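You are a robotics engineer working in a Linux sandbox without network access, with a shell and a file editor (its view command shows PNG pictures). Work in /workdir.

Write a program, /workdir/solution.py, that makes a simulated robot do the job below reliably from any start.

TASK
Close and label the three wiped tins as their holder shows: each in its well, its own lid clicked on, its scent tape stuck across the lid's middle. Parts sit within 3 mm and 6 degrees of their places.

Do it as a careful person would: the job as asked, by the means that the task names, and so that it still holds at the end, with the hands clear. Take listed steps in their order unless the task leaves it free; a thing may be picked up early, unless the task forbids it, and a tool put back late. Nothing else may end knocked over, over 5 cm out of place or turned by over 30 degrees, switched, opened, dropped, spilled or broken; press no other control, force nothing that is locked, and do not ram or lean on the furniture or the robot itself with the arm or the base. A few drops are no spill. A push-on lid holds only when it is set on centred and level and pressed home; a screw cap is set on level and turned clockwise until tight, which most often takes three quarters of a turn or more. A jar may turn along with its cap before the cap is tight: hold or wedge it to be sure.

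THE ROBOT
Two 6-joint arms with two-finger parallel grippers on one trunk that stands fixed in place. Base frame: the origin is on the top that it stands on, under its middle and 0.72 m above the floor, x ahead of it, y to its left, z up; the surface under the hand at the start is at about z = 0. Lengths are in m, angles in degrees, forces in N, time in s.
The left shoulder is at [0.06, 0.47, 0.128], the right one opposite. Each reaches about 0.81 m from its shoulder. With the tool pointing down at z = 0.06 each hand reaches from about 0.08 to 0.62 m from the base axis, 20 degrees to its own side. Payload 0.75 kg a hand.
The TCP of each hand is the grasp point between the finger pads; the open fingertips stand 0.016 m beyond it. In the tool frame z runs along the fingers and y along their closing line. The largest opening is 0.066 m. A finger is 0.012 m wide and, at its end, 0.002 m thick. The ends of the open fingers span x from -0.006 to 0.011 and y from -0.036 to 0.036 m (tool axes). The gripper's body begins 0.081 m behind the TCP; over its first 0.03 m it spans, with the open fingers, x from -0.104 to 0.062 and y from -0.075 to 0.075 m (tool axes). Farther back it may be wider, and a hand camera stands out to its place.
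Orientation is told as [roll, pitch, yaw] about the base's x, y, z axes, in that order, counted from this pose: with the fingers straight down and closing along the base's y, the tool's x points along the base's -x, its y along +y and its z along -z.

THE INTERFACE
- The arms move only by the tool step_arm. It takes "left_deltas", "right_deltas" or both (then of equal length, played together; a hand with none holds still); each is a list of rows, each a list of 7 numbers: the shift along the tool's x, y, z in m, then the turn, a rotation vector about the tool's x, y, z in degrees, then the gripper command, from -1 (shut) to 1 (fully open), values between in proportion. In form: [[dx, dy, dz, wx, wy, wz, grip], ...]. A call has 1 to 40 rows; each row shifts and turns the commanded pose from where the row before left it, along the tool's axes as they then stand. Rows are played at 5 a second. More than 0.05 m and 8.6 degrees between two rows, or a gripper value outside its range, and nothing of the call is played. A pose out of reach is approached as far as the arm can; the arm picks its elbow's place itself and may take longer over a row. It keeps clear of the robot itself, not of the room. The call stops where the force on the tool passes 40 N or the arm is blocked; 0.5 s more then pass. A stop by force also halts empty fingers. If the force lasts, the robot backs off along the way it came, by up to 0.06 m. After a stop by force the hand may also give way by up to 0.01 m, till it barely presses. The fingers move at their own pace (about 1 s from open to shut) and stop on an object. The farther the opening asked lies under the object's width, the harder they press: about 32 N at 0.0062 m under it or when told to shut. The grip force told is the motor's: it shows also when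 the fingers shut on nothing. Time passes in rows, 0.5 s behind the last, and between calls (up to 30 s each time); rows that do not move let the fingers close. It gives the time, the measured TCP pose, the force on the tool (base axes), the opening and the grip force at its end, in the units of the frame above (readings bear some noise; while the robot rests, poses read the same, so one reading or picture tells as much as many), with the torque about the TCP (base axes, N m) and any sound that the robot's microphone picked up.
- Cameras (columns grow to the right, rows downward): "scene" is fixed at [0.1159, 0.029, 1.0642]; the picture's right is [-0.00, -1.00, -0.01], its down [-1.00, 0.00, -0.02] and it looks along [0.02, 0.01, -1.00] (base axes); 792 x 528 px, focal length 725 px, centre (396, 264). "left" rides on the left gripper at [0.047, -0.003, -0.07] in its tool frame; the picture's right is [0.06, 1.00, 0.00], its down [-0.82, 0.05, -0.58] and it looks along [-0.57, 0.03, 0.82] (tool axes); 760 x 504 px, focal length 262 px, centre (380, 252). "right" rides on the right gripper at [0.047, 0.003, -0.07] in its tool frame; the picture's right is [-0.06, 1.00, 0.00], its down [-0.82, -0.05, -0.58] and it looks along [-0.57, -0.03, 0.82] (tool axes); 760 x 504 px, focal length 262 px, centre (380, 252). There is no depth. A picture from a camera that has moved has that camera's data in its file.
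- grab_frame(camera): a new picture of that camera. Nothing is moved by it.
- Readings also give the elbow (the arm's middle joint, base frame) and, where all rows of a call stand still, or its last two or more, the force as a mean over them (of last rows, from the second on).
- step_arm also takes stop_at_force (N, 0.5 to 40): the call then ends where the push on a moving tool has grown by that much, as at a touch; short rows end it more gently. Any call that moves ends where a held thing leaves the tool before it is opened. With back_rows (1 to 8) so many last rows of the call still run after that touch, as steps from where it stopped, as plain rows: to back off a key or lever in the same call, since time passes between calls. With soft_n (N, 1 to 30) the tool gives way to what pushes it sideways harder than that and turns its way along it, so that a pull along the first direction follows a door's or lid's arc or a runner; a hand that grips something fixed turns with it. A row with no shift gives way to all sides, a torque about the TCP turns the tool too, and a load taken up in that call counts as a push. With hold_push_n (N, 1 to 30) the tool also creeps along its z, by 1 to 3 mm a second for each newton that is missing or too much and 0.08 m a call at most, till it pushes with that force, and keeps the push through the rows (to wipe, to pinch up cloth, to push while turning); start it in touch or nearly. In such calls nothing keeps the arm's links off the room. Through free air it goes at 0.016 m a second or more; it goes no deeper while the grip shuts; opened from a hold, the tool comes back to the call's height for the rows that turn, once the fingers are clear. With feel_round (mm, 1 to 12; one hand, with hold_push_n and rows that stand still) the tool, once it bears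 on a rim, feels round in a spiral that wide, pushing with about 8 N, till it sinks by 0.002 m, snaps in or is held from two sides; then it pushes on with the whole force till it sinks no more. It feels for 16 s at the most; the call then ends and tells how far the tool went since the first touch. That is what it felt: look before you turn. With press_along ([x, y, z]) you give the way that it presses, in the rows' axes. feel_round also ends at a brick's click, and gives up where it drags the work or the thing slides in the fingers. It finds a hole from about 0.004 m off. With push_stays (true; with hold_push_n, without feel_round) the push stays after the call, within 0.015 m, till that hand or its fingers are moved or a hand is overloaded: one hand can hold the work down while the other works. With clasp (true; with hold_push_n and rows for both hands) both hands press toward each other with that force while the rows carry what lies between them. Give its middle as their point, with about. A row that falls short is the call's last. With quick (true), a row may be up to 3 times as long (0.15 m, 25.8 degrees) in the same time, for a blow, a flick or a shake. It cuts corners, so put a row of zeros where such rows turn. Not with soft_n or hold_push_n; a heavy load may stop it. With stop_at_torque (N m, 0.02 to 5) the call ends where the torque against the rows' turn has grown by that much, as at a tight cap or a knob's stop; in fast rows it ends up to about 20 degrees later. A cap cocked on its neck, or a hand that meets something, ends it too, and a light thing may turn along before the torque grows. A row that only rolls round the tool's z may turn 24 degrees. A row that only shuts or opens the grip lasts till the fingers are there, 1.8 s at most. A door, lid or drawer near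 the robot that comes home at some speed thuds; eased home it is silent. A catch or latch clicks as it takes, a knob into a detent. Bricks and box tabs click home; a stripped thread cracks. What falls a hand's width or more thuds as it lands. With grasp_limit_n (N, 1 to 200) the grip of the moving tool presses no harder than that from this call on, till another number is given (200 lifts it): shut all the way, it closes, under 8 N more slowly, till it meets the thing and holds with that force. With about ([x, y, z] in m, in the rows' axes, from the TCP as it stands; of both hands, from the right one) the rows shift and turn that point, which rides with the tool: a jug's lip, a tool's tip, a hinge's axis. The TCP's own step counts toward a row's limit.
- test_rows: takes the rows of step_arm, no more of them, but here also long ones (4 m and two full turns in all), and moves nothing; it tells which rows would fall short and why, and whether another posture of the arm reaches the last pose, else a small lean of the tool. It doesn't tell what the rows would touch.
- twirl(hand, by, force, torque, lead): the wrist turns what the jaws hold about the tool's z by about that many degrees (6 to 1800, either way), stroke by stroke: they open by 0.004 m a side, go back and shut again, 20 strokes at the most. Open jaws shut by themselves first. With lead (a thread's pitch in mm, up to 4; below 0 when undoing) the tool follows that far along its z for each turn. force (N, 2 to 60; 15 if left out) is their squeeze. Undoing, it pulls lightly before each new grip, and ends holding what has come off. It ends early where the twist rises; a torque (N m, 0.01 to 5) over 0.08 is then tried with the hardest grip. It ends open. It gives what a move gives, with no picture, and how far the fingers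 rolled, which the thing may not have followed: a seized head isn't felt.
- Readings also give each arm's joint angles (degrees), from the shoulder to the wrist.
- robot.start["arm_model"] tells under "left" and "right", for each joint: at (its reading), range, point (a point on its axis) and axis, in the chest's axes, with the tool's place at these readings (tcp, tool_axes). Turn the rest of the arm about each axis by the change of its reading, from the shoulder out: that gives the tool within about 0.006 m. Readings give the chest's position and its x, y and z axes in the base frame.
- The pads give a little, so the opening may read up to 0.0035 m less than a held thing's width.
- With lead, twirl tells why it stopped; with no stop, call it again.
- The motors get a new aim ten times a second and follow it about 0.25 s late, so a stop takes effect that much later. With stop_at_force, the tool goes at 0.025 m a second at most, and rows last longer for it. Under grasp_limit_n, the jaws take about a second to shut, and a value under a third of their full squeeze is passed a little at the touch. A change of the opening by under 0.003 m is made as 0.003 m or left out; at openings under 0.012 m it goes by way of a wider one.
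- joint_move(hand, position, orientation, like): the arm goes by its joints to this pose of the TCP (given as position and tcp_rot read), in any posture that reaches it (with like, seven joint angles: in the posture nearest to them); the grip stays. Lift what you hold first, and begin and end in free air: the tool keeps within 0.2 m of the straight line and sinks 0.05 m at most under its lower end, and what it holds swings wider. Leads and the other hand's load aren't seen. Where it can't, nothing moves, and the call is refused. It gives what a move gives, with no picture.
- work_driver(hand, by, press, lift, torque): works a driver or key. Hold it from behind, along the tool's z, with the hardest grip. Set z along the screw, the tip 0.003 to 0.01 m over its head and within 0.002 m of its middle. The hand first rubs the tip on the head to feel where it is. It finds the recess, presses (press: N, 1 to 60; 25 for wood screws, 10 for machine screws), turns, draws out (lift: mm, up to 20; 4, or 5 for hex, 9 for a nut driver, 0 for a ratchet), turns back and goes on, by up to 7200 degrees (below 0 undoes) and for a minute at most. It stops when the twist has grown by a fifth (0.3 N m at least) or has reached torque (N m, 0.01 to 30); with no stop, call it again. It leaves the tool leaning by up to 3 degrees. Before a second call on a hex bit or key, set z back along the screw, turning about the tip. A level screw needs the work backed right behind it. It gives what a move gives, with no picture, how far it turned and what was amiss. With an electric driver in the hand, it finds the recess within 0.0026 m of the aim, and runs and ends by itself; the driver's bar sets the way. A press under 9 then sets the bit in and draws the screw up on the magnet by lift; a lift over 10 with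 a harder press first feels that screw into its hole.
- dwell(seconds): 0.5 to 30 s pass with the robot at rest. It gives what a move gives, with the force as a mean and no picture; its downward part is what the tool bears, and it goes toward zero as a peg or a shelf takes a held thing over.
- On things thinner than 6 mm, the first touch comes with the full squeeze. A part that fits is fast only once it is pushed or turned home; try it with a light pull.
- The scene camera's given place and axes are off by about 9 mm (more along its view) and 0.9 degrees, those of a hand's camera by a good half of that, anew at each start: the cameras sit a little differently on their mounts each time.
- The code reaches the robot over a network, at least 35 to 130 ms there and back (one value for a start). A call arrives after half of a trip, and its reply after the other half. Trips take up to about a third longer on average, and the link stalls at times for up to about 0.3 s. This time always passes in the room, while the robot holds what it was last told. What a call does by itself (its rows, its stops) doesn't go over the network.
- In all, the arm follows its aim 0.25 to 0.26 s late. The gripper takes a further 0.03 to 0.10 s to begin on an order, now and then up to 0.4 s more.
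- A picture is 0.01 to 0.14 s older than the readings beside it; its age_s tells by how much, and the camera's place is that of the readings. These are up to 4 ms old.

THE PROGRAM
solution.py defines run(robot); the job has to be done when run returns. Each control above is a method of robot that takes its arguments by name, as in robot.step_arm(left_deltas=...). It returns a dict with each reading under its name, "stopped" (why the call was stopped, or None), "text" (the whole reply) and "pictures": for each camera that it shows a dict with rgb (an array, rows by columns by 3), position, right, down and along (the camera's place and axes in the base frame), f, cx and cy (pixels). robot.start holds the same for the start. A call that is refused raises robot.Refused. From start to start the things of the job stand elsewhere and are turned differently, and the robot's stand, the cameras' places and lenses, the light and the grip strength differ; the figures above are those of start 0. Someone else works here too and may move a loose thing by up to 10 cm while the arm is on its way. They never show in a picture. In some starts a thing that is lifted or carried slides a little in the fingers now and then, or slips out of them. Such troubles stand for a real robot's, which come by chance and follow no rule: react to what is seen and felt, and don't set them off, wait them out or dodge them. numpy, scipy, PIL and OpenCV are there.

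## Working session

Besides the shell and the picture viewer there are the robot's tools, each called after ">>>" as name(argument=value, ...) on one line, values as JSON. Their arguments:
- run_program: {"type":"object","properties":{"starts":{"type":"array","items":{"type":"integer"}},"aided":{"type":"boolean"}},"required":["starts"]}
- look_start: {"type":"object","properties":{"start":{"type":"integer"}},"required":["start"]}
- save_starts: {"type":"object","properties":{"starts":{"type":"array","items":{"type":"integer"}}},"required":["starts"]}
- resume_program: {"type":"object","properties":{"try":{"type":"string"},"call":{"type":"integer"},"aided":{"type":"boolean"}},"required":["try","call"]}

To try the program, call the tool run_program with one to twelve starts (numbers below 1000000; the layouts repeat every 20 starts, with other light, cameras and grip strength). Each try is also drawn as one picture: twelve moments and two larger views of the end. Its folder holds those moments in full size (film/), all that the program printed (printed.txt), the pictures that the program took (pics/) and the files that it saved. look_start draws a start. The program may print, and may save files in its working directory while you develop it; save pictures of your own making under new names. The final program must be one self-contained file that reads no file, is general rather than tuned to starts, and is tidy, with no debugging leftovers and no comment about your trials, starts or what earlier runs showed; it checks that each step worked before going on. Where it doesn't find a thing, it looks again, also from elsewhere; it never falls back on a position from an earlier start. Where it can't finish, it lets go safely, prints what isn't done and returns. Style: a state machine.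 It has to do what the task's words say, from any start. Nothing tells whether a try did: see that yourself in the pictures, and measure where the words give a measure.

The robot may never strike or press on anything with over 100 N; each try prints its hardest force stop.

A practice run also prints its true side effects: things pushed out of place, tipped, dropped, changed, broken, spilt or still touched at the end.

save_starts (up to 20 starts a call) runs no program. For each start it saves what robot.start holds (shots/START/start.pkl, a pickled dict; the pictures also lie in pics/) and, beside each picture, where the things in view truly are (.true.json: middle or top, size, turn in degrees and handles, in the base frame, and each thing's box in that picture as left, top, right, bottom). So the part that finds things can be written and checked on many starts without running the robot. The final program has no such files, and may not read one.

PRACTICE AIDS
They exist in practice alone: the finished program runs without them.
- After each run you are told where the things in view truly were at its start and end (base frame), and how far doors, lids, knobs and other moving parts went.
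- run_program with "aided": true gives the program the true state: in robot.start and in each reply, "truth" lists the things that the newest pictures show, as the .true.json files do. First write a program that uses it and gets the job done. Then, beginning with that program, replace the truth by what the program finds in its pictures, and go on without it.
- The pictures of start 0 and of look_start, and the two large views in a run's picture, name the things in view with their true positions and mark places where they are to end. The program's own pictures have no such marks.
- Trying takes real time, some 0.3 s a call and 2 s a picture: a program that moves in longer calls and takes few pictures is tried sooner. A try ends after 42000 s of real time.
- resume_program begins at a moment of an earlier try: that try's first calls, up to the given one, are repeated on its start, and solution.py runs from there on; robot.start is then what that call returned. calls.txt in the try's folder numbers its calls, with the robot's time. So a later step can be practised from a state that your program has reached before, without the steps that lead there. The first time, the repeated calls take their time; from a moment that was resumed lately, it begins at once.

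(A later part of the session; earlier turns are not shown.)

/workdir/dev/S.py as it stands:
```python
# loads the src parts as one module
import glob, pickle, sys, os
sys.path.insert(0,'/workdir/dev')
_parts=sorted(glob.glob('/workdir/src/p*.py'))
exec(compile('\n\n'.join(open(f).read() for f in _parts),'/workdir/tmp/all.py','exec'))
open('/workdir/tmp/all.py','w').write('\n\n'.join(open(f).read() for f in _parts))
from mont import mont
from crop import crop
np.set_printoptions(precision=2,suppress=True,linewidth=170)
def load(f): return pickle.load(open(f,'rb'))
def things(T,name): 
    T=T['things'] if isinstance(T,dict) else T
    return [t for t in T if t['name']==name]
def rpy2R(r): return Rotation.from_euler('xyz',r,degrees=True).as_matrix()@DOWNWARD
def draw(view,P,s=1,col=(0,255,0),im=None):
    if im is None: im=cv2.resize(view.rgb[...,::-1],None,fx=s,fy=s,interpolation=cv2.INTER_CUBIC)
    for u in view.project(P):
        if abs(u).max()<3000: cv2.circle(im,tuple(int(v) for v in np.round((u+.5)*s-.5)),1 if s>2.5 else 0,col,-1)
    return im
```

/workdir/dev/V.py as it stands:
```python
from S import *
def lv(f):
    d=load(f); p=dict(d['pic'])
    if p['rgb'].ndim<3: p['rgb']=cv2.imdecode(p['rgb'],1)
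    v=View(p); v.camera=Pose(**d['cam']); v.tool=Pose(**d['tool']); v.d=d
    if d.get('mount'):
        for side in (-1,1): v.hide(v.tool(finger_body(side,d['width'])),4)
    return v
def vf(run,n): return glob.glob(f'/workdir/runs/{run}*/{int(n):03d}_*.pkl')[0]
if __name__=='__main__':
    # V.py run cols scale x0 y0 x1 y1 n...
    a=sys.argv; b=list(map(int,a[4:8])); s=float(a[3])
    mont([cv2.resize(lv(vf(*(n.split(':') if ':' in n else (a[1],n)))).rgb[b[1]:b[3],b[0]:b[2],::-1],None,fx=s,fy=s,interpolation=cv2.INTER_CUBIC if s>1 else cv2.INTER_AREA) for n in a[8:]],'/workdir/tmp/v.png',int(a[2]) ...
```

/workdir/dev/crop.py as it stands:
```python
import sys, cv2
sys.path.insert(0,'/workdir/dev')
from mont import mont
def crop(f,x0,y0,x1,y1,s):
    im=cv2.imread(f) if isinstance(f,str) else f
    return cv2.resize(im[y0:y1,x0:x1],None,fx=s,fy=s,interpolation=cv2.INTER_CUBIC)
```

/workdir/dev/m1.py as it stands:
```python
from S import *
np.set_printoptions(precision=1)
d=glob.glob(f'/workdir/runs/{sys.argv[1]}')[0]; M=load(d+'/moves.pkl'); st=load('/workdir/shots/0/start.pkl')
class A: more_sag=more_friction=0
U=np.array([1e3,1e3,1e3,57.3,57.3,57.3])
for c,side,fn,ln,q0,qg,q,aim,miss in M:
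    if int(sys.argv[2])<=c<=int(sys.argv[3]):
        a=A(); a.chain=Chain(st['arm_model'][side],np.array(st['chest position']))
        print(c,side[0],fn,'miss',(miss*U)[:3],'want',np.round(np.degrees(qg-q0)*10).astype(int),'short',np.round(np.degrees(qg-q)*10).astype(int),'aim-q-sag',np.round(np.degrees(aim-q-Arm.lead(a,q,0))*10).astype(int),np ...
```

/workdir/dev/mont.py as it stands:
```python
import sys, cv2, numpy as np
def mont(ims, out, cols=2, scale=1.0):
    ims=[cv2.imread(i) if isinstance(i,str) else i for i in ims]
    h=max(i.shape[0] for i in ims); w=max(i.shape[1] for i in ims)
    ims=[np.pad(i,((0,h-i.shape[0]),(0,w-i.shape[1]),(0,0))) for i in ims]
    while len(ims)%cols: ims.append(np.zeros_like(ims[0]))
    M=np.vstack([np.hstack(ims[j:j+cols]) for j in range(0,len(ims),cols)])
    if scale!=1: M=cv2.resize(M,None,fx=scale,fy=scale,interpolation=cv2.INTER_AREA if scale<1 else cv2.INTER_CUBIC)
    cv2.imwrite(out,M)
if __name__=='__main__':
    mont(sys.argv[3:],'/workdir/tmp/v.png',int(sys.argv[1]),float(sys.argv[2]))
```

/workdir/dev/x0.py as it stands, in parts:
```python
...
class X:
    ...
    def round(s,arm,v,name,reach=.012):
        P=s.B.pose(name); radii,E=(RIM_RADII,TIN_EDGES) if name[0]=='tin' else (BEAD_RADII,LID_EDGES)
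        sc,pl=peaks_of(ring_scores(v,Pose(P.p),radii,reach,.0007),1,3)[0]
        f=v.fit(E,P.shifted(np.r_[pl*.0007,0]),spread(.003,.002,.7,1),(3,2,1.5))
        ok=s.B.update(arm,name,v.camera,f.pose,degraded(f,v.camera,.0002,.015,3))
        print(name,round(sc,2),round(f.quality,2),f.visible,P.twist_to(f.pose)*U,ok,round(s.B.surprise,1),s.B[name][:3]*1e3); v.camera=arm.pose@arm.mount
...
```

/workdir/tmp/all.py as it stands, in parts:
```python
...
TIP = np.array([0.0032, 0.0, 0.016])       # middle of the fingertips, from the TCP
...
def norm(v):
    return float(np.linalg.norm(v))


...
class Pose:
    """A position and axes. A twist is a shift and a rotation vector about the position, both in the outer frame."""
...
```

View /workdir/tmp/v.png

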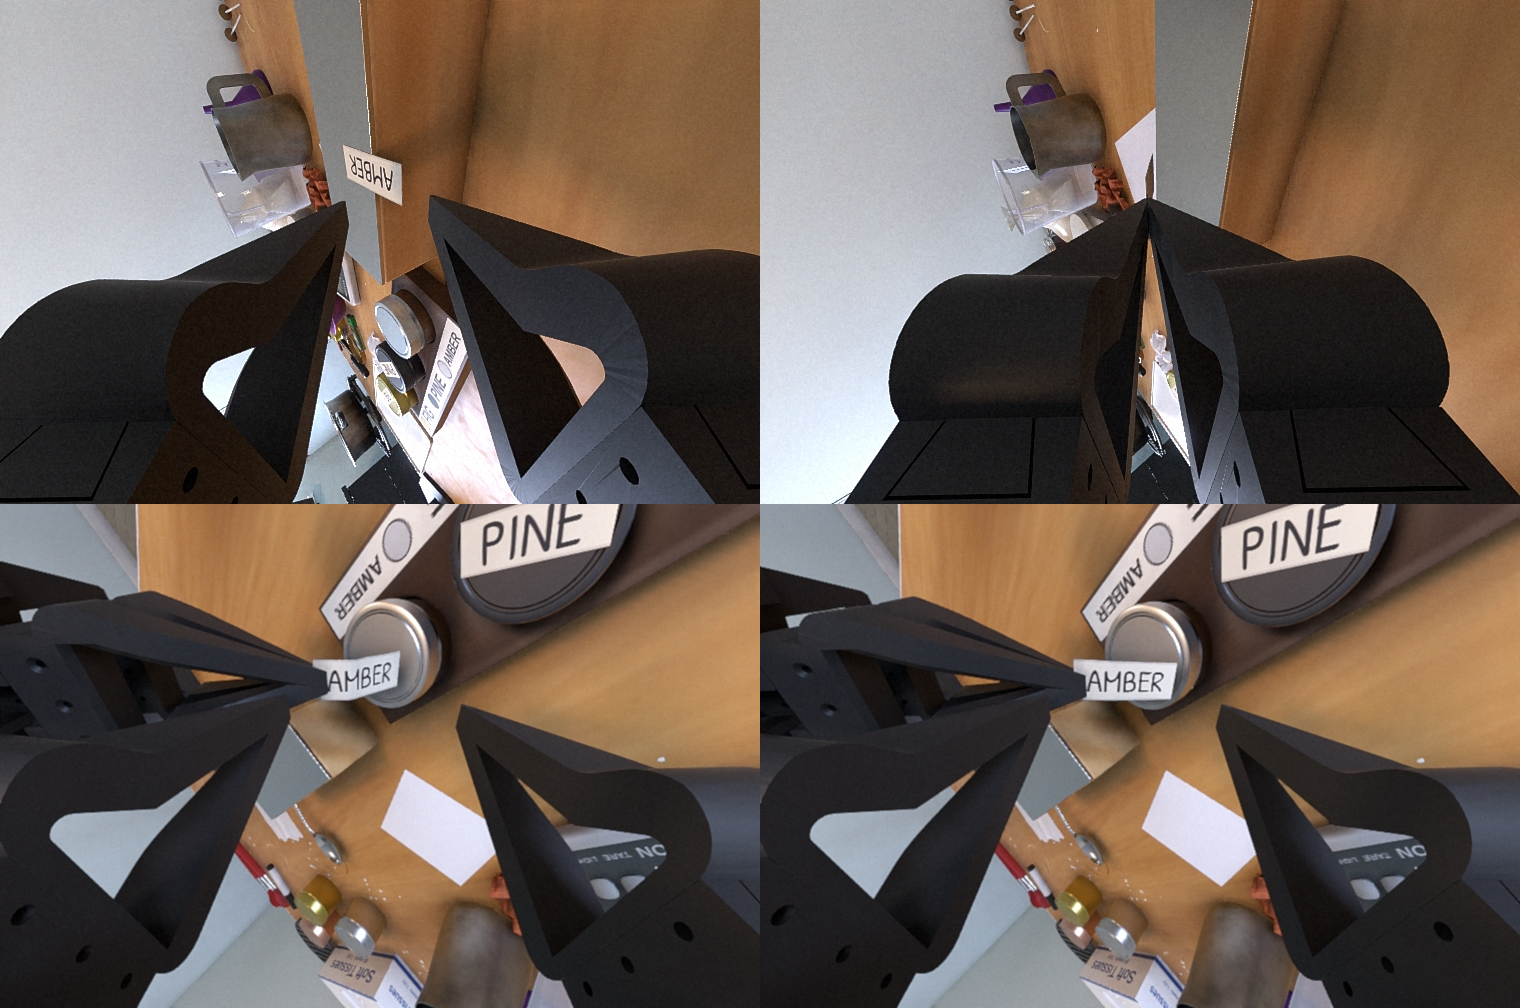

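```bash
cd /workdir/dev; cat > n2.py <<'E'
from S import *
import glob
for n in range(45,100):
    f=glob.glob(f'/workdir/runs/040_start103/{n:03d}_*.pkl')
    if not f: continue
    d=load(f[0]); T=d['truth']; T=T['things'] if isinstance(T,dict) else T
    b=[t for t in T if 'block' in t['name'] or 'liner' in t['name']]
    print(n,f[0].split('/')[-1],[(t['name'],t['centre'],t['yaw'],t.get('size')) for t in b])
E
python3 n2.py | cut -c1-200; python3 m1.py 040_start103 485 497; grep -n "^49[0-6]" ../runs/040_start103/calls.txt | cut -c1-200
```

```text
45 045_peel_find_tapes.pkl [('tape block', [0.23, -0.207, 0.035], -87.0, [0.15, 0.06, 0.07])]
46 046_peel.pkl [('tape block', [0.23, -0.207, 0.035], -87.0, [0.15, 0.06, 0.07])]
47 047_peel.pkl [('tape block', [0.23, -0.207, 0.035], -87.0, [0.15, 0.06, 0.07])]
48 048_peel.pkl [('tape block', [0.231, -0.206, 0.035], -86.0, [0.15, 0.06, 0.07])]
49 049_lay_<genexpr>.pkl []
50 050_lay.pkl []
51 051_lay.pkl []
52 052_lay.pkl []
53 053_lower.pkl []
54 054_lower.pkl []
55 055_lower.pkl []
56 056_lower.pkl []
57 057_lower.pkl []
58 058_.pkl []
59 059_.pkl []
60 060_inspect_lid_views.pkl []
61 061_peel.pkl [('tape block', [0.231, -0.206, 0.035], -86.0, [0.15, 0.06, 0.07])]
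62 062_peel.pkl [('tape block', [0.231, -0.206, 0.035], -86.0, [0.15, 0.06, 0.07])]
63 063_peel.pkl [('tape block', [0.232, -0.206, 0.035], -87.0, [0.15, 0.06, 0.07])]
64 064_lay_<genexpr>.pkl [('tape block', [0.232, -0.206, 0.035], -87.0, [0.15, 0.06, 0.07])]
65 065_lay.pkl [('tape block', [0.232, -0.206, 0.035], -87.0, [0.15, 0.06, 0.07])]
66 066_lay.pkl [('tape block', [0.232, -0.206, 0.035], -87.0, [0.15, 0.06, 0.07])]
67 067_lay.pkl [('tape block', [0.232, -0.206, 0.035], -87.0, [0.15, 0.06, 0.07])]
68 068_lay.pkl [('tape block', [0.232, -0.206, 0.035], -87.0, [0.15, 0.06, 0.07])]
69 069_lay.pkl [('tape block', [0.232, -0.206, 0.035], -87.0, [0.15, 0.06, 0.07])]
70 070_lower.pkl [('tape block', [0.232, -0.206, 0.035], -87.0, [0.15, 0.06, 0.07])]
71 071_lower.pkl [('tape block', [0.232, -0.206, 0.035], -87.0, [0.15, 0.06, 0.07])]
72 072_lower.pkl [('tape block', [0.232, -0.206, 0.035], -87.0, [0.15, 0.06, 0.07])]
73 073_lower.pkl [('tape block', [0.232, -0.206, 0.035], -87.0, [0.15, 0.06, 0.07])]
74 074_lower.pkl [('tape block', [0.232, -0.206, 0.035], -87.0, [0.15, 0.06, 0.07])]
75 075_.pkl [('tape block', [0.232, -0.206, 0.035], -87.0, [0.15, 0.06, 0.07])]
76 076_.pkl [('tape block', [0.232, -0.206, 0.035], -87.0, [0.15, 0.06, 0.07])]
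77 077_inspect_lid_views.pkl [('tape block', [0.232, -0.206, 0.035], -87.0, [0.15, 0.06, 0.07])]
78 078_peel.pkl [('tape block', [0.232, -0.206, 0.035], -87.0, [0.15, 0.06, 0.07])]
79 079_peel.pkl [('tape block', [0.232, -0.206, 0.035], -87.0, [0.15, 0.06, 0.07])]
80 080_peel.pkl [('tape block', [0.233, -0.206, 0.035], -87.0, [0.15, 0.06, 0.07])]
81 081_lay_<genexpr>.pkl [('tape block', [0.233, -0.206, 0.035], -87.0, [0.15, 0.06, 0.07])]
82 082_lay.pkl [('tape block', [0.233, -0.206, 0.035], -87.0, [0.15, 0.06, 0.07])]
83 083_lay.pkl [('tape block', [0.233, -0.206, 0.035], -87.0, [0.15, 0.06, 0.07])]
84 084_stand_by_sight_well.pkl [('tape block', [0.233, -0.206, 0.035], -87.0, [0.15, 0.06, 0.07])]
85 085_lay_<genexpr>.pkl [('tape block', [0.233, -0.206, 0.035], -87.0, [0.15, 0.06, 0.07])]
86 086_lay.pkl [('tape block', [0.233, -0.206, 0.035], -87.0, [0.15, 0.06, 0.07])]
87 087_lay.pkl [('tape block', [0.233, -0.206, 0.035], -87.0, [0.15, 0.06, 0.07])]
88 088_lay.pkl [('tape block', [0.233, -0.206, 0.035], -87.0, [0.15, 0.06, 0.07])]
89 089_lay.pkl [('tape block', [0.233, -0.206, 0.035], -87.0, [0.15, 0.06, 0.07])]
90 090_lower.pkl [('tape block', [0.233, -0.206, 0.035], -87.0, [0.15, 0.06, 0.07])]
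91 091_lower.pkl [('tape block', [0.233, -0.206, 0.035], -87.0, [0.15, 0.06, 0.07])]
92 092_lower.pkl [('tape block', [0.233, -0.206, 0.035], -87.0, [0.15, 0.06, 0.07])]
93 093_lower.pkl [('tape block', [0.233, -0.206, 0.035], -87.0, [0.15, 0.06, 0.07])]
94 094_lower.pkl [('tape block', [0.233, -0.206, 0.035], -87.0, [0.15, 0.06, 0.07])]
95 095_.pkl [('tape block', [0.233, -0.206, 0.035], -87.0, [0.15, 0.06, 0.07])]
96 096_.pkl [('tape block', [0.233, -0.206, 0.035], -87.0, [0.15, 0.06, 0.07])]
97 097_inspect_lid_views.pkl [('tape block', [0.233, -0.206, 0.035], -87.0, [0.15, 0.06, 0.07])]
486 r peel miss [-0.2  0.3 -0.2] want [   0  -86  -42   43   62 -120] short [ 1  2 -1  0  2  4] aim-q-sag [ 1 -8 -3 -1  5  2] [ 97  -8 135 -60  76  36]
489 r travel miss [-0.6 -0.6  0.2] want [ -97   12  -73   51 -352 -407] short [ 0 -2  1  2 -1  1] aim-q-sag [-1  4  0  1 -2 -1] [ 88  -7 128 -55  41  -5]
490 l travel miss [-2.3  1.2  1.1] want [ 410  622 -463  342 -196 -145] short [ 0 -4  6  4  0  0] aim-q-sag [ 1  8 -2  7  5 -2] [58 29 75 35 69  0]
493 r travel miss [-2.3 -0.8 -1. ] want [-72 113 -65 -49 -78  14] short [ 3 -1  2  3  2  0] aim-q-sag [ 2  6  0 -6  1  7] [ 80   4 121 -60  32  -4]
495 l rise miss [-1.4  1.8 -2.2] want [  0  -7 -17  -5  20  14] short [ 0 -1  5  1  1  0] aim-q-sag [ -1 -13  -2   2   5   1] [58 29 73 35 71  1]
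496 l rise miss [-0.7  1.1 -1. ] want [ 0 -3 -8 -2  9  6] short [0 0 2 1 1 1] aim-q-sag [ -1 -13  -5   2   6   2] [58 28 72 35 71  2]
497 l travel miss [-0.8  1.  -0.6] want [-414 -614  501 -331  175  121] short [-2  2  0  0  4 -3] aim-q-sag [-5 -3  1  1  9 -6] [ 17 -33 122   2  88  14]
490:490 640.4 s step_arm
491:491 640.5 s grab_frame
492:492 640.8 s grab_frame
493:493 642.4 s step_arm
494:494 642.5 s grab_frame
495:495 644.2 s step_arm
496:496 645.3 s step_arm
```

```bash
cd /workdir/dev; cat > n2.py <<'E'
from S import *
import glob
for run in sys.argv[1:]:
  for f in sorted(glob.glob(f'/workdir/runs/{run}/0*_*.pkl')):
    if not ('peel.pkl' in f or 'lay' in f): continue
    d=load(f); T=things(d['truth'],'scent tape'); tip=Pose(**d['other'])(TIP)
    T=[t for t in T if norm(np.array(t['centre'])-tip)<.04]
    print(run,f.split('/')[-1],(tip*1e3).round(1),'tool tilt %.0f'%np.degrees(np.arcsin(-d['other']['R'][2,2])),[(t['centre'],t['yaw'],t['tilt'],t['foot_top_z'],t['size']) for t in T])
E
python3 n2.py 040_start103 | cut -c1-220;  python3 V.py 040_start103 2 3 230 60 480 260 81 82 83 87
```

```text
040_start103 046_peel.pkl [ 165.5 -256.6  113.3] tool tilt 50 []
040_start103 047_peel.pkl [ 173.5 -254.6   83.5] tool tilt 35 [([0.205, -0.256, 0.07], 6.0, 0, [0.07, 0.071], [0.048, 0.018, 0.0])]
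040_start103 048_peel.pkl [ 195.5 -253.6  129.6] tool tilt 35 [([0.204, -0.257, 0.119], 7.0, 42, [0.103, 0.135], [0.048, 0.018, 0.0])]
040_start103 049_lay_<genexpr>.pkl [206.4  62.6 132.2] tool tilt 52 [([0.208, 0.068, 0.116], 76.0, 56, [0.096, 0.136], [0.048, 0.018, 0.0])]
040_start103 050_lay.pkl [206.4  62.6 132.2] tool tilt 52 [([0.208, 0.068, 0.116], 74.0, 56, [0.096, 0.136], [0.048, 0.018, 0.0])]
040_start103 051_lay.pkl [221.9 119.9  99.1] tool tilt 52 [([0.223, 0.125, 0.083], 73.0, 56, [0.063, 0.103], [0.048, 0.018, 0.0])]
040_start103 052_lay.pkl [223.7 118.2  97.5] tool tilt 52 [([0.225, 0.123, 0.081], 74.0, 57, [0.061, 0.101], [0.048, 0.018, 0.0])]
040_start103 061_peel.pkl [ 159.9 -152.6  115.7] tool tilt 50 []
040_start103 062_peel.pkl [ 167.5 -153.    84.2] tool tilt 35 [([0.2, -0.16, 0.07], 0.0, 0, [0.07, 0.071], [0.048, 0.018, 0.0])]
040_start103 063_peel.pkl [ 190.3 -154.8  128.7] tool tilt 35 [([0.199, -0.16, 0.118], 0.0, 42, [0.103, 0.134], [0.048, 0.018, 0.0])]
040_start103 064_lay_<genexpr>.pkl [188.6 -15.4 126.1] tool tilt 45 [([0.192, -0.01, 0.113], 58.0, 51, [0.094, 0.131], [0.048, 0.018, 0.0])]
040_start103 065_lay.pkl [188.6 -15.4 126.1] tool tilt 45 [([0.192, -0.01, 0.112], 58.0, 51, [0.094, 0.131], [0.048, 0.018, 0.0])]
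040_start103 066_lay.pkl [218.1  36.4  94.3] tool tilt 45 [([0.221, 0.041, 0.08], 56.0, 50, [0.062, 0.099], [0.048, 0.018, 0.0])]
040_start103 067_lay.pkl [220.2  35.3  92.9] tool tilt 45 [([0.222, 0.041, 0.079], 60.0, 51, [0.06, 0.098], [0.048, 0.018, 0.0])]
040_start103 068_lay.pkl [218.   34.4  91.5] tool tilt 44 [([0.22, 0.04, 0.078], 60.0, 51, [0.059, 0.097], [0.048, 0.018, 0.0])]
040_start103 069_lay.pkl [220.2  33.   90.6] tool tilt 44 [([0.223, 0.038, 0.077], 60.0, 50, [0.059, 0.096], [0.048, 0.018, 0.0])]
040_start103 078_peel.pkl [ 166.2 -206.9  112.9] tool tilt 49 []
040_start103 079_peel.pkl [ 173.3 -204.2   84.9] tool tilt 34 [([0.204, -0.208, 0.07], 4.0, 0, [0.07, 0.071], [0.048, 0.018, 0.0])]
040_start103 080_peel.pkl [ 193.9 -204.3  128.9] tool tilt 35 [([0.204, -0.208, 0.119], 4.0, 41, [0.103, 0.134], [0.048, 0.018, 0.0])]
040_start103 081_lay_<genexpr>.pkl [173.  -84.6 126.5] tool tilt 45 [([0.179, -0.08, 0.113], 44.0, 50, [0.095, 0.132], [0.048, 0.018, 0.0])]
040_start103 082_lay.pkl [173.  -84.6 126.5] tool tilt 45 [([0.179, -0.08, 0.113], 44.0, 50, [0.095, 0.132], [0.048, 0.018, 0.0])]
040_start103 083_lay.pkl [217.  -41.6  95.8] tool tilt 45 [([0.219, -0.042, 0.079], 42.0, 76, [0.058, 0.1], [0.048, 0.018, 0.0])]
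040_start103 085_lay_<genexpr>.pkl [172.  -85.4 129.6] tool tilt 45 [([0.178, -0.08, 0.116], 40.0, 50, [0.098, 0.135], [0.048, 0.018, 0.0])]
040_start103 086_lay.pkl [172.  -85.4 129.6] tool tilt 45 [([0.178, -0.08, 0.116], 40.0, 50, [0.098, 0.134], [0.048, 0.018, 0.0])]
040_start103 087_lay.pkl [216.5 -43.1  96.4] tool tilt 45 [([0.223, -0.039, 0.082], 39.0, 50, [0.064, 0.101], [0.048, 0.018, 0.0])]
040_start103 088_lay.pkl [215.5 -45.8  93.7] tool tilt 45 [([0.221, -0.041, 0.08], 46.0, 51, [0.061, 0.098], [0.048, 0.018, 0.0])]
040_start103 089_lay.pkl [213.7 -46.1  93. ] tool tilt 44 [([0.219, -0.041, 0.079], 44.0, 50, [0.061, 0.097], [0.048, 0.018, 0.0])]
```

View /workdir/tmp/v.png

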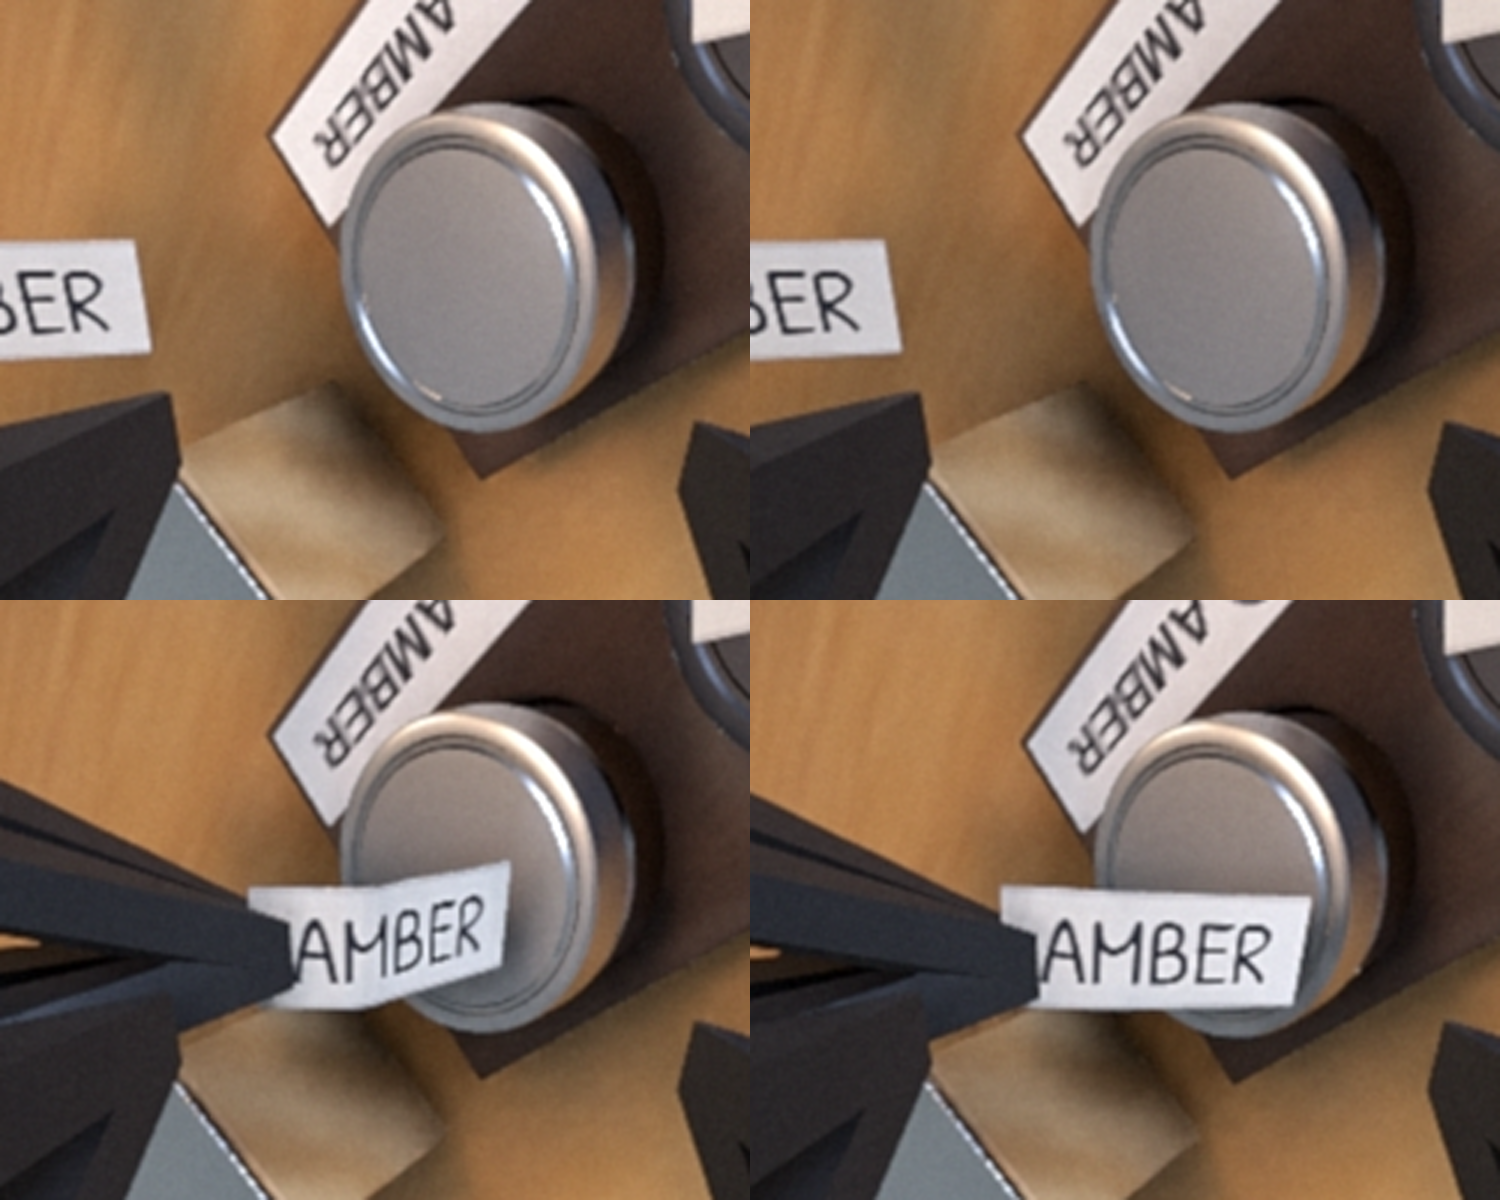

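```bash
cd /workdir/dev; cat m22.py; python3 m22.py 040 038; cat R.py; cat ed.py
```

```text
from S import *
import re
np.set_printoptions(precision=1,suppress=True)
for d in sorted(sum((glob.glob(f'/workdir/runs/{r}_*') for r in sys.argv[1:]),[])):
    M=load(d+'/moves.pkl'); L=open(d+'/log.txt').read()
    for f in sorted(glob.glob(d+'/state_*_pin.pkl')):
        s=load(f); J=s['job']; c=s['calls']; m=[m for m in M if m[0]<=c and m[2]=='lower'][-1]
        pk=re.findall(r'\[(\d+) \d+s\]   peek (\w+) T\[([^\]]*)\] z\[([^\]]*)\] tilt(\d+) yaw\S+ T\[([^\]]*)\] z\S+ \S+ tilt(\d+)',L); pk=[p for p in pk if int(p[0])>=c-1][:2]
        R=about('z',J['azimuth']); o=[(np.array(p[2].split(),float)-np.array(p[5].split(),float))@R for p in pk]
        tr=re.findall(r'\[(\d+) \d+s\]   track \[([^\]]*)\]',L); tr=[t for t in tr if int(t[0])>c][0][1].split()[:2]
        print(d[-11:],J['name'][1],'sw',J['swing'],'az',J['azimuth'],J['tilt'],'miss z %.1f'%(m[8][2]*1e3),'low',o[0][:2],pk[0][3],'lidtilt',pk[0][6],'rel',o[1][:2],pk[1][3],'end',tr)
/038_start1 0 sw 0 az 75 52 miss z -1.7 low [2.9 0.8] 0.05, 0.063 lidtilt 1 rel [-0.3  1. ] 0.05, 0.05 end ['-0.6', '0.7']
/038_start1 1 sw 0 az 45 52 miss z -1.6 low [ 2.1 -0.7] 0.05, 0.063 lidtilt 0 rel [-1.4  0. ] 0.05, 0.05 end ['-0.7', '-0.2']
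/038_start1 2 sw 0 az 45 45 miss z -2.0 low [ 1.4 -1.4] 0.05, 0.062 lidtilt 0 rel [-0.7 -0.7] 0.05, 0.05 end ['-0.7', '-0.8']
038_start10 0 sw 0 az 30 45 miss z -2.6 low [ 1.7 -1. ] 0.05, 0.062 lidtilt 0 rel [-0.5 -0.9] 0.05, 0.05 end ['0.', '-1.3']
038_start10 1 sw 15 az 75 52 miss z -1.5 low [ 2.7 -2.4] 0.05, 0.063 lidtilt 0 rel [-0.4 -2.2] 0.05, 0.05 end ['-0.5', '-2.1']
038_start10 2 sw 0 az 90 45 miss z -1.0 low [ 3. -1.] 0.05, 0.062 lidtilt 1 rel [1. 0.] 0.05, 0.05 end ['0.8', '-0.7']
038_start14 0 sw 0 az 90 45 miss z -1.4 low [2. 0.] 0.05, 0.062 lidtilt 0 rel [-1. -0.] 0.05, 0.05 end ['-0.7', '-0.']
038_start14 1 sw 0 az 90 52 miss z -1.6 low [3. 0.] 0.05, 0.063 lidtilt 0 rel [0. 0.] 0.05, 0.05 end ['0.2', '0.6']
038_start14 2 sw 0 az 90 52 miss z -0.7 low [3. 0.] 0.05, 0.063 lidtilt 0 rel [0. 0.] 0.05, 0.05 end ['-0.4', '0.1']
038_start15 0 sw 0 az 60 45 miss z -2.2 low [ 1.4 -0.4] 0.05, 0.062 lidtilt 0 rel [0. 0.] 0.05, 0.051 end ['-0.3', '0.']
038_start15 1 sw 0 az 45 45 miss z -2.5 low [ 1.4 -0. ] 0.05, 0.062 lidtilt 0 rel [0. 0.] 0.05, 0.05 end ['-0.3', '-0.2']
038_start15 2 sw 0 az 45 45 miss z -2.9 low [2.1 0.7] 0.05, 0.062 lidtilt 0 rel [0. 0.] 0.05, 0.05 end ['-0.2', '-0.2']
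038_start16 0 sw 0 az 60 45 miss z -2.6 low [ 2.4 -2.1] 0.05, 0.062 lidtilt 0 rel [ 0.5 -0.9] 0.05, 0.05 end ['-0.', '-1.4']
038_start16 1 sw 0 az 45 52 miss z -3.1 low [ 1.4 -0. ] 0.05, 0.063 lidtilt 0 rel [-1.4  0. ] 0.05, 0.05 end ['-1.3', '0.3']
038_start16 2 sw 0 az 45 45 miss z -2.8 low [2.1 0.7] 0.05, 0.061 lidtilt 0 rel [-0.7  0.7] 0.05, 0.05 end ['-0.4', '0.5']
038_start18 0 sw 0 az 75 40 miss z -2.1 low [ 1.2 -0.7] 0.05, 0.061 lidtilt 0 rel [-0.7 -1.2] 0.05, 0.05 end ['-0.5', '-0.4']
038_start18 1 sw 15 az 75 45 miss z -2.1 low [1.9 0.5] 0.05, 0.062 lidtilt 0 rel [0. 0.] 0.05, 0.05 end ['-0.4', '0.1']
038_start18 2 sw 30 az 90 52 miss z -1.3 low [2. 0.] 0.05, 0.063 lidtilt 0 rel [-1. -0.] 0.05, 0.05 end ['-0.4', '-0.1']
/038_start7 0 sw 0 az 90 45 miss z -0.9 low [2. 0.] 0.05, 0.063 lidtilt 0 rel [0. 0.] 0.05, 0.05 end ['-0.4', '0.1']
/038_start7 1 sw 0 az 90 52 miss z -0.4 low [ 3. -3.] 0.05, 0.064 lidtilt 0 rel [ 0. -3.] 0.05, 0.05 end ['0.3', '-2.2']
# summary of runs: python3 dev/R.py 026 [more]
import glob,sys,re,pickle,numpy as np
for run in sys.argv[1:]:
  for d in sorted(glob.glob(f'/workdir/runs/{run}_*'),key=lambda d:int(d.split('start')[1])):
    L=open(d+'/log.txt').read().split('\n'); print('##',d.split('/')[-1],L[-2][:14],'done',L[-2].count("('")-L[-2].split('] {')[-1].count("('"),L[-2].split('] {')[-1][:-1])
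    st=''
    for i,l in enumerate(L):
        if '== ' in l: st=l.split('== ')[1]
        if re.search('TROUBLE|AGAIN',l) or ('!!' in l and 'snap' not in l): print('   ',st,'|',l[:200])
        if 'track' in l and st.startswith(('rub','inspect')): print('    tape',l.split('track')[1][:42],re.findall(r'T\[[^\]]*\]',l))
class F:
    def __init__(s,p): s.p='/workdir/'+p; s.s=open(s.p).read()
    def rep(s,a,b):
        assert s.s.count(a)==1,(s.s.count(a),a)
        s.s=s.s.replace(a,b); open(s.p,'w').write(s.s)
    def between(s,a,b,new):
        i=s.s.index(a); j=s.s.index(b,i+1) if b else len(s.s); s.s=s.s[:i]+new+s.s[j:]; open(s.p,'w').write(s.s)Traceback (most recent call last):
  File "/workdir/dev/m22.py", line 10, in <module>
    tr=re.findall(r'\[(\d+) \d+s\]   track \[([^\]]*)\]',L); tr=[t for t in tr if int(t[0])>c][0][1].split()[:2]
                                                                ~~~~~~~~~~~~~~~~~~~~~~~~~~~~~~^^^
IndexError: list index out of range
```

```bash
cd /workdir/dev; sed -i "s/tr=\[t for t in tr if int(t\[0\])>c\]\[0\]\[1\].split()\[:2\]/tr=([t for t in tr if int(t[0])>c]+[(0,'')])[0][1].split()[:2]/" m22.py; python3 m22.py 040; python3 m1.py 040_start102 364 378;  python3 m1.py 040_start105 280 480 | grep lower
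```

```text
40_start100 0 sw 0 az 60 45 miss z -2.8 low [ 1.9 -1.2] 0.05, 0.062 lidtilt 1 rel [-0.4 -1.4] 0.05, 0.05 end ['-0.', '-0.8']
40_start100 1 sw 0 az 45 45 miss z -2.1 low [ 1.4 -0. ] 0.05, 0.062 lidtilt 0 rel [0. 0.] 0.05, 0.05 end ['0.4', '0.3']
40_start100 2 sw 0 az 45 45 miss z -2.4 low [ 2.1 -0.7] 0.05, 0.062 lidtilt 0 rel [0. 0.] 0.05, 0.051 end ['0.4', '-0.2']
40_start102 0 sw 0 az 75 52 miss z -3.6 low [ 3.2 -0.2] 0.05, 0.064 lidtilt 1 rel [ 1.2 -0.7] 0.05, 0.05 end ['0.7', '-0.5']
40_start102 1 sw 0 az 90 52 miss z -0.9 low [5. 1.] 0.05, 0.063 lidtilt 0 rel [2. 0.] 0.05, 0.05 end ['2.9', '0.4']
40_start102 2 sw 0 az 45 45 miss z -2.5 low [ 2.8 -0. ] 0.052, 0.063 lidtilt 1 rel [ 0.7 -0.7] 0.051, 0.051 end ['1.4', '-0.3']
40_start103 0 sw 0 az 75 52 miss z -1.6 low [ 3.4 -1.2] 0.05, 0.063 lidtilt 0 rel [ 1.2 -0.7] 0.05, 0.05 end ['0.5', '-0.6']
40_start103 1 sw 0 az 60 45 miss z -3.0 low [ 1.9 -1.2] 0.05, 0.062 lidtilt 0 rel [0. 0.] 0.05, 0.05 end ['0.6', '-0.1']
40_start103 2 sw 0 az 45 45 miss z -1.6 low [ 2.8 -0. ] 0.05, 0.062 lidtilt 1 rel [0.7 0.7] 0.05, 0.05 end ['0.2', '0.3']
40_start104 0 sw 0 az 90 52 miss z -2.2 low [ 3. -1.] 0.05, 0.064 lidtilt 1 rel [ 1. -1.] 0.05, 0.05 end ['0.6', '-0.1']
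40_start104 1 sw 0 az 90 52 miss z -1.9 low [2. 0.] 0.05, 0.064 lidtilt 2 rel [-1.  1.] 0.05, 0.05 end ['-0.9', '0.8']
40_start104 2 sw 0 az 90 52 miss z -2.2 low [3. 1.] 0.05, 0.063 lidtilt 0 rel [1. 1.] 0.05, 0.05 end ['1.', '1.1']
40_start105 0 sw 0 az 60 40 miss z -2.6 low [ 2.4 -2.1] 0.05, 0.061 lidtilt 0 rel [ 1.  -1.7] 0.05, 0.05 end ['0.7', '-1.6']
40_start105 1 sw 0 az 60 45 miss z -2.0 low [ 2.4 -2.1] 0.05, 0.062 lidtilt 0 rel [ 0.1 -2.2] 0.05, 0.05 end ['0.6', '-1.3']
40_start105 2 sw 0 az 45 45 miss z -1.6 low [ 2.1 -0.7] 0.05, 0.062 lidtilt 1 rel [ 0.7 -0.7] 0.05, 0.051 end ['0.5', '-0.7']
40_start109 0 sw 0 az 90 45 miss z -2.7 low [2. 1.] 0.05, 0.062 lidtilt 1 rel [0. 0.] 0.05, 0.05 end ['0.1', '0.3']
40_start109 1 sw 0 az 90 52 miss z -2.4 low [ 3. -1.] 0.05, 0.063 lidtilt 0 rel [1. 0.] 0.05, 0.05 end ['0.7', '-0.4']
40_start109 2 sw 0 az 60 52 miss z -1.5 low [ 3.6 -0.2] 0.05, 0.064 lidtilt 0 rel [ 0.5 -0.9] 0.05, 0.05 end ['0.4', '-0.5']
40_start117 0 sw 0 az 90 45 miss z -0.0 low [2. 0.] 0.05, 0.062 lidtilt 0 rel [-1. -0.] 0.05, 0.05 end ['-0.3', '0.1']
40_start117 1 sw 15 az 90 52 miss z 0.1 low [4. 0.] 0.05, 0.063 lidtilt 0 rel [ 2. -1.] 0.05, 0.05 end ['1.5', '-0.7']
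40_start117 2 sw 0 az 90 52 miss z -1.0 low [ 5. -1.] 0.05, 0.064 lidtilt 0 rel [ 1. -1.] 0.05, 0.05 end ['0.9', '-0.7']
364 r settle miss [-1.   0.8 -0.2] want [-1  1 -1  4  1 19] short [ 2  1 -2 -3  2  9] aim-q-sag [-1 13 -7 -2  2 10] [  66   19   96   28   34 -133]
366 r lower miss [ 0.3  0.9 -0.1] want [ -2   5  27  27 -28 -33] short [ 0  1  0  2 -3  3] aim-q-sag [-1 13  2  2 -4  2] [  66   20   98   30   31 -137]
368 r lower miss [0.6 0.7 0.6] want [ -2   1   8   9  -6 -11] short [ 0  0 -1  2 -1 -2] aim-q-sag [-2 13  1  3 -4 -2] [  66   20   99   31   31 -138]
370 r lower miss [ 0.4 -0.  -1.2] want [-1  2  2  4 -3 -5] short [-1  2 -2  0  2 -1] aim-q-sag [-2 15  0  2 -1 -1] [  66   20  100   31   30 -138]
372 r lower miss [ 0.4 -0.8 -0.9] want [ -1   3   5   8  -6 -10] short [-1  0  1  1  0 -2] aim-q-sag [-3 14  2  2 -3 -2] [  66   20  100   32   29 -139]
374 r lower miss [-0.1 -0.2  0.4] want [ -2   2   6   9  -6 -11] short [ 0 -1  1  2 -1 -2] aim-q-sag [-3 13  3  4 -3 -4] [  65   20  100   33   29 -140]
376 r lower miss [-0.  -0.5 -1.4] want [-1  0  5  6 -4 -7] short [ 0  1  2  0 -2  2] aim-q-sag [-1  2  4  3 -4 -1] [  65   20  101   33   29 -141]
377 r lower miss [ 1.4 -0.3 -0.9] want [ -1   5   8  15 -11 -17] short [-1  1  0 -1  0 -1] aim-q-sag [-4 14  3  2 -4 -3] [  65   21  102   35   28 -142]
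284 r lower miss [-0.3  0.1  0.8] want [  1   4  17 -13 -18  16] short [ 0 -1  1  3 -1  0] aim-q-sag [ 1 13  3  2 -2 -1] [ 77  53  46 -25  37 -56]
286 r lower miss [ 0.4  0.2 -1.4] want [  2  -7  21 -11 -11  13] short [-1  2 -1  2 -1 -3] aim-q-sag [  0 -13   1   3  -3  -4] [ 78  52  48 -26  36 -54]
288 r lower miss [-0.1 -0.6 -1.5] want [ 0  0 10 -7 -8  8] short [ 0 -1  4 -1 -2  2] aim-q-sag [-1 -1  5  1 -4  0] [ 78  52  48 -27  35 -53]
290 r lower miss [-0.8  0.4  0.7] want [  1  -3  15  -9 -10  11] short [ 0  0  0  2  0 -2] aim-q-sag [  0 -14   3   4  -3  -3] [ 78  52  50 -28  34 -52]
292 r lower miss [ 0.  -0.1  0.1] want [ 2  0  4 -5 -3  6] short [ 0  0  0 -2  1  2] aim-q-sag [ 1  0  3  1 -2  0] [ 78  52  50 -28  34 -52]
294 r lower miss [0.4 0.6 2.7] want [ 0  1  4 -4 -4  4] short [ 0  0 -4  2  3 -4] aim-q-sag [-1 13 -1  4  0 -5] [ 78  52  51 -29  33 -51]
295 r lower miss [-0.1  0.1 -2.6] want [ 0  2  2 -4 -4  4] short [ 0  2  2 -1 -4  3] aim-q-sag [-1 15  3  2 -6  1] [ 78  52  51 -29  33 -51]
347 r lower miss [0.6 0.5 3.7] want [  0   3  25 -19 -26  22] short [ 0 -2 -2 -3  1  5] aim-q-sag [ 0 12  3 -6 -2  8] [ 74  37  73 -22  30 -57]
349 r lower miss [ 0.  -2.1 -1. ] want [ 1 -4  8 -4 -3  6] short [-1 -3  6  3 -3 -2] aim-q-sag [  0 -16  10  -1  -5   4] [ 75  37  73 -22  30 -56]
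351 r lower miss [ 0.7 -0.3  0.3] want [  0  -3  15  -9 -10  10] short [ 0 -1  2 -8 -1  7] aim-q-sag [ -1 -15   9 -11  -5  11] [ 75  37  75 -23  29 -56]
353 r lower miss [-1.   0.2  0.8] want [-1  0  6 -4 -5  4] short [  0  -1  -1  11   1 -13] aim-q-sag [-3 -2  7  4 -3 -5] [ 75  37  75 -24  29 -54]
355 r lower miss [-0.1  0.7 -0.1] want [ 2  0  4 -6 -3  8] short [ 0  1 -3  4  1 -5] aim-q-sag [ 0  0  5  3 -3 -4] [ 75  36  76 -25  28 -53]
357 r lower miss [-0.3  0.1  0.9] want [ 1  2  3 -5 -4  6] short [ 0 -1  1  4 -2 -4] aim-q-sag [ 0 11  8  4 -6 -5] [ 75  37  76 -26  28 -52]
358 r lower miss [-0.8 -0.2 -2. ] want [ 1  3  5 -9 -7 10] short [ 1  1  0 -2  1  4] aim-q-sag [ 1 13  7  0 -4  1] [ 75  37  77 -27  27 -52]
414 r lower miss [-1.1  0.7 -0.5] want [  3   7  16 -25 -13  33] short [ 1  0  1 -2 -2  2] aim-q-sag [ 3 11  8 -9 -3  9] [ 77  27  90 -47  36 -21]
416 r lower miss [-0.3  0.1 -0.3] want [  4   1   9 -12  -3  16] short [-1  0  0  6 -2 -6] aim-q-sag [ 1 10  8 -2 -4  2] [ 77  27  91 -48  36 -19]
418 r lower miss [0.  0.2 0.4] want [ 2  1  6 -8 -3 11] short [ 0  0 -1  0  2  2] aim-q-sag [ 2 11  7 -5 -1  7] [ 77  27  91 -49  36 -18]
420 r lower miss [-0.1 -0.8 -0.9] want [ 1  1  4 -6 -3  8] short [-1 -1  4 -3 -3  1] aim-q-sag [ 1  9 11 -7 -5  8] [ 77  27  91 -50  36 -17]
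422 r lower miss [-1.1  0.3 -0.2] want [ 1  1  6 -9 -4 11] short [ 1  0  1 -1 -1  2] aim-q-sag [ 3 10 10 -7 -5  9] [ 77  28  92 -50  35 -17]
424 r lower miss [-0.2 -0.  -0.5] want [ 2  2  3 -7 -2  9] short [ 1  1  0 -2  1  2] aim-q-sag [ 3 11  9 -9 -3 10] [ 78  28  92 -51  35 -16]
425 r lower miss [-0.3  0.2 -1.6] want [  1   5   6 -13  -6  16] short [ 0  2 -1  4  0  0] aim-q-sag [ 2 12  8 -4 -4  8] [ 78  28  93 -52  35 -14]
```

```bash
cd /workdir/dev; cat m27.py; grep -n "view.*\(lay\|inspect\)" ../runs/040_start102/log.txt | awk '{print $4,$5}' | tr '\n' ';'
```

```text
# zoomed views of a lid with the believed ring: m27.py RUN:n:number ...
from V import *
ims=[]
for a in sys.argv[1:]:
    run,n,num=a.split(':'); v=lv(vf(run,n)); lid=Pose(v.d['belief']['lid',int(num)][:3]); c=v.project(lid.p); r=.042/v.pixel_size(lid.p); s=260/r
    M=np.array([[s,0,260-s*c[0]],[0,s,260-s*c[1]]]); im=cv2.warpAffine((255*(v.rgb[...,::-1]/255)**.6).astype(np.uint8),M,(520,520),flags=cv2.INTER_CUBIC)
    for u in v.project(lid(circle(.024,24).points)): cv2.circle(im,tuple(int(x) for x in np.round((u-c)*s+260)),1,(0,255,0),-1)
    ims.append(im)
mont(ims,'/workdir/tmp/v.png',3)
49 lay_<genexpr>;50 lay;51 lay;52 lay;60 inspect_lid_views;64 lay_<genexpr>;65 lay;66 lay;67 lay;75 inspect_lid_views;79 lay_<genexpr>;80 lay;81 lay;82 lay;83 lay;91 inspect_lid_views;
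```

```bash
cd /workdir/dev; python3 m27.py 040_start102:65:1 040_start102:66:1 040_start102:71:1 040_start102:72:1 040_start102:73:1 040_start102:75:1; cat V.py
```

```text
from S import *
def lv(f):
    d=load(f); p=dict(d['pic'])
    if p['rgb'].ndim<3: p['rgb']=cv2.imdecode(p['rgb'],1)
    v=View(p); v.camera=Pose(**d['cam']); v.tool=Pose(**d['tool']); v.d=d
    if d.get('mount'):
        for side in (-1,1): v.hide(v.tool(finger_body(side,d['width'])),4)
    return v
def vf(run,n): return glob.glob(f'/workdir/runs/{run}*/{int(n):03d}_*.pkl')[0]
if __name__=='__main__':
    # V.py run cols scale x0 y0 x1 y1 n...
    a=sys.argv; b=list(map(int,a[4:8])); s=float(a[3])
    mont([cv2.resize(lv(vf(*(n.split(':') if ':' in n else (a[1],n)))).rgb[b[1]:b[3],b[0]:b[2],::-1],None,fx=s,fy=s,interpolation=cv2.INTER_CUBIC if s>1 else cv2.INTER_AREA) for n in a[8:]],'/workdir/tmp/v.png',int(a[2]))
```

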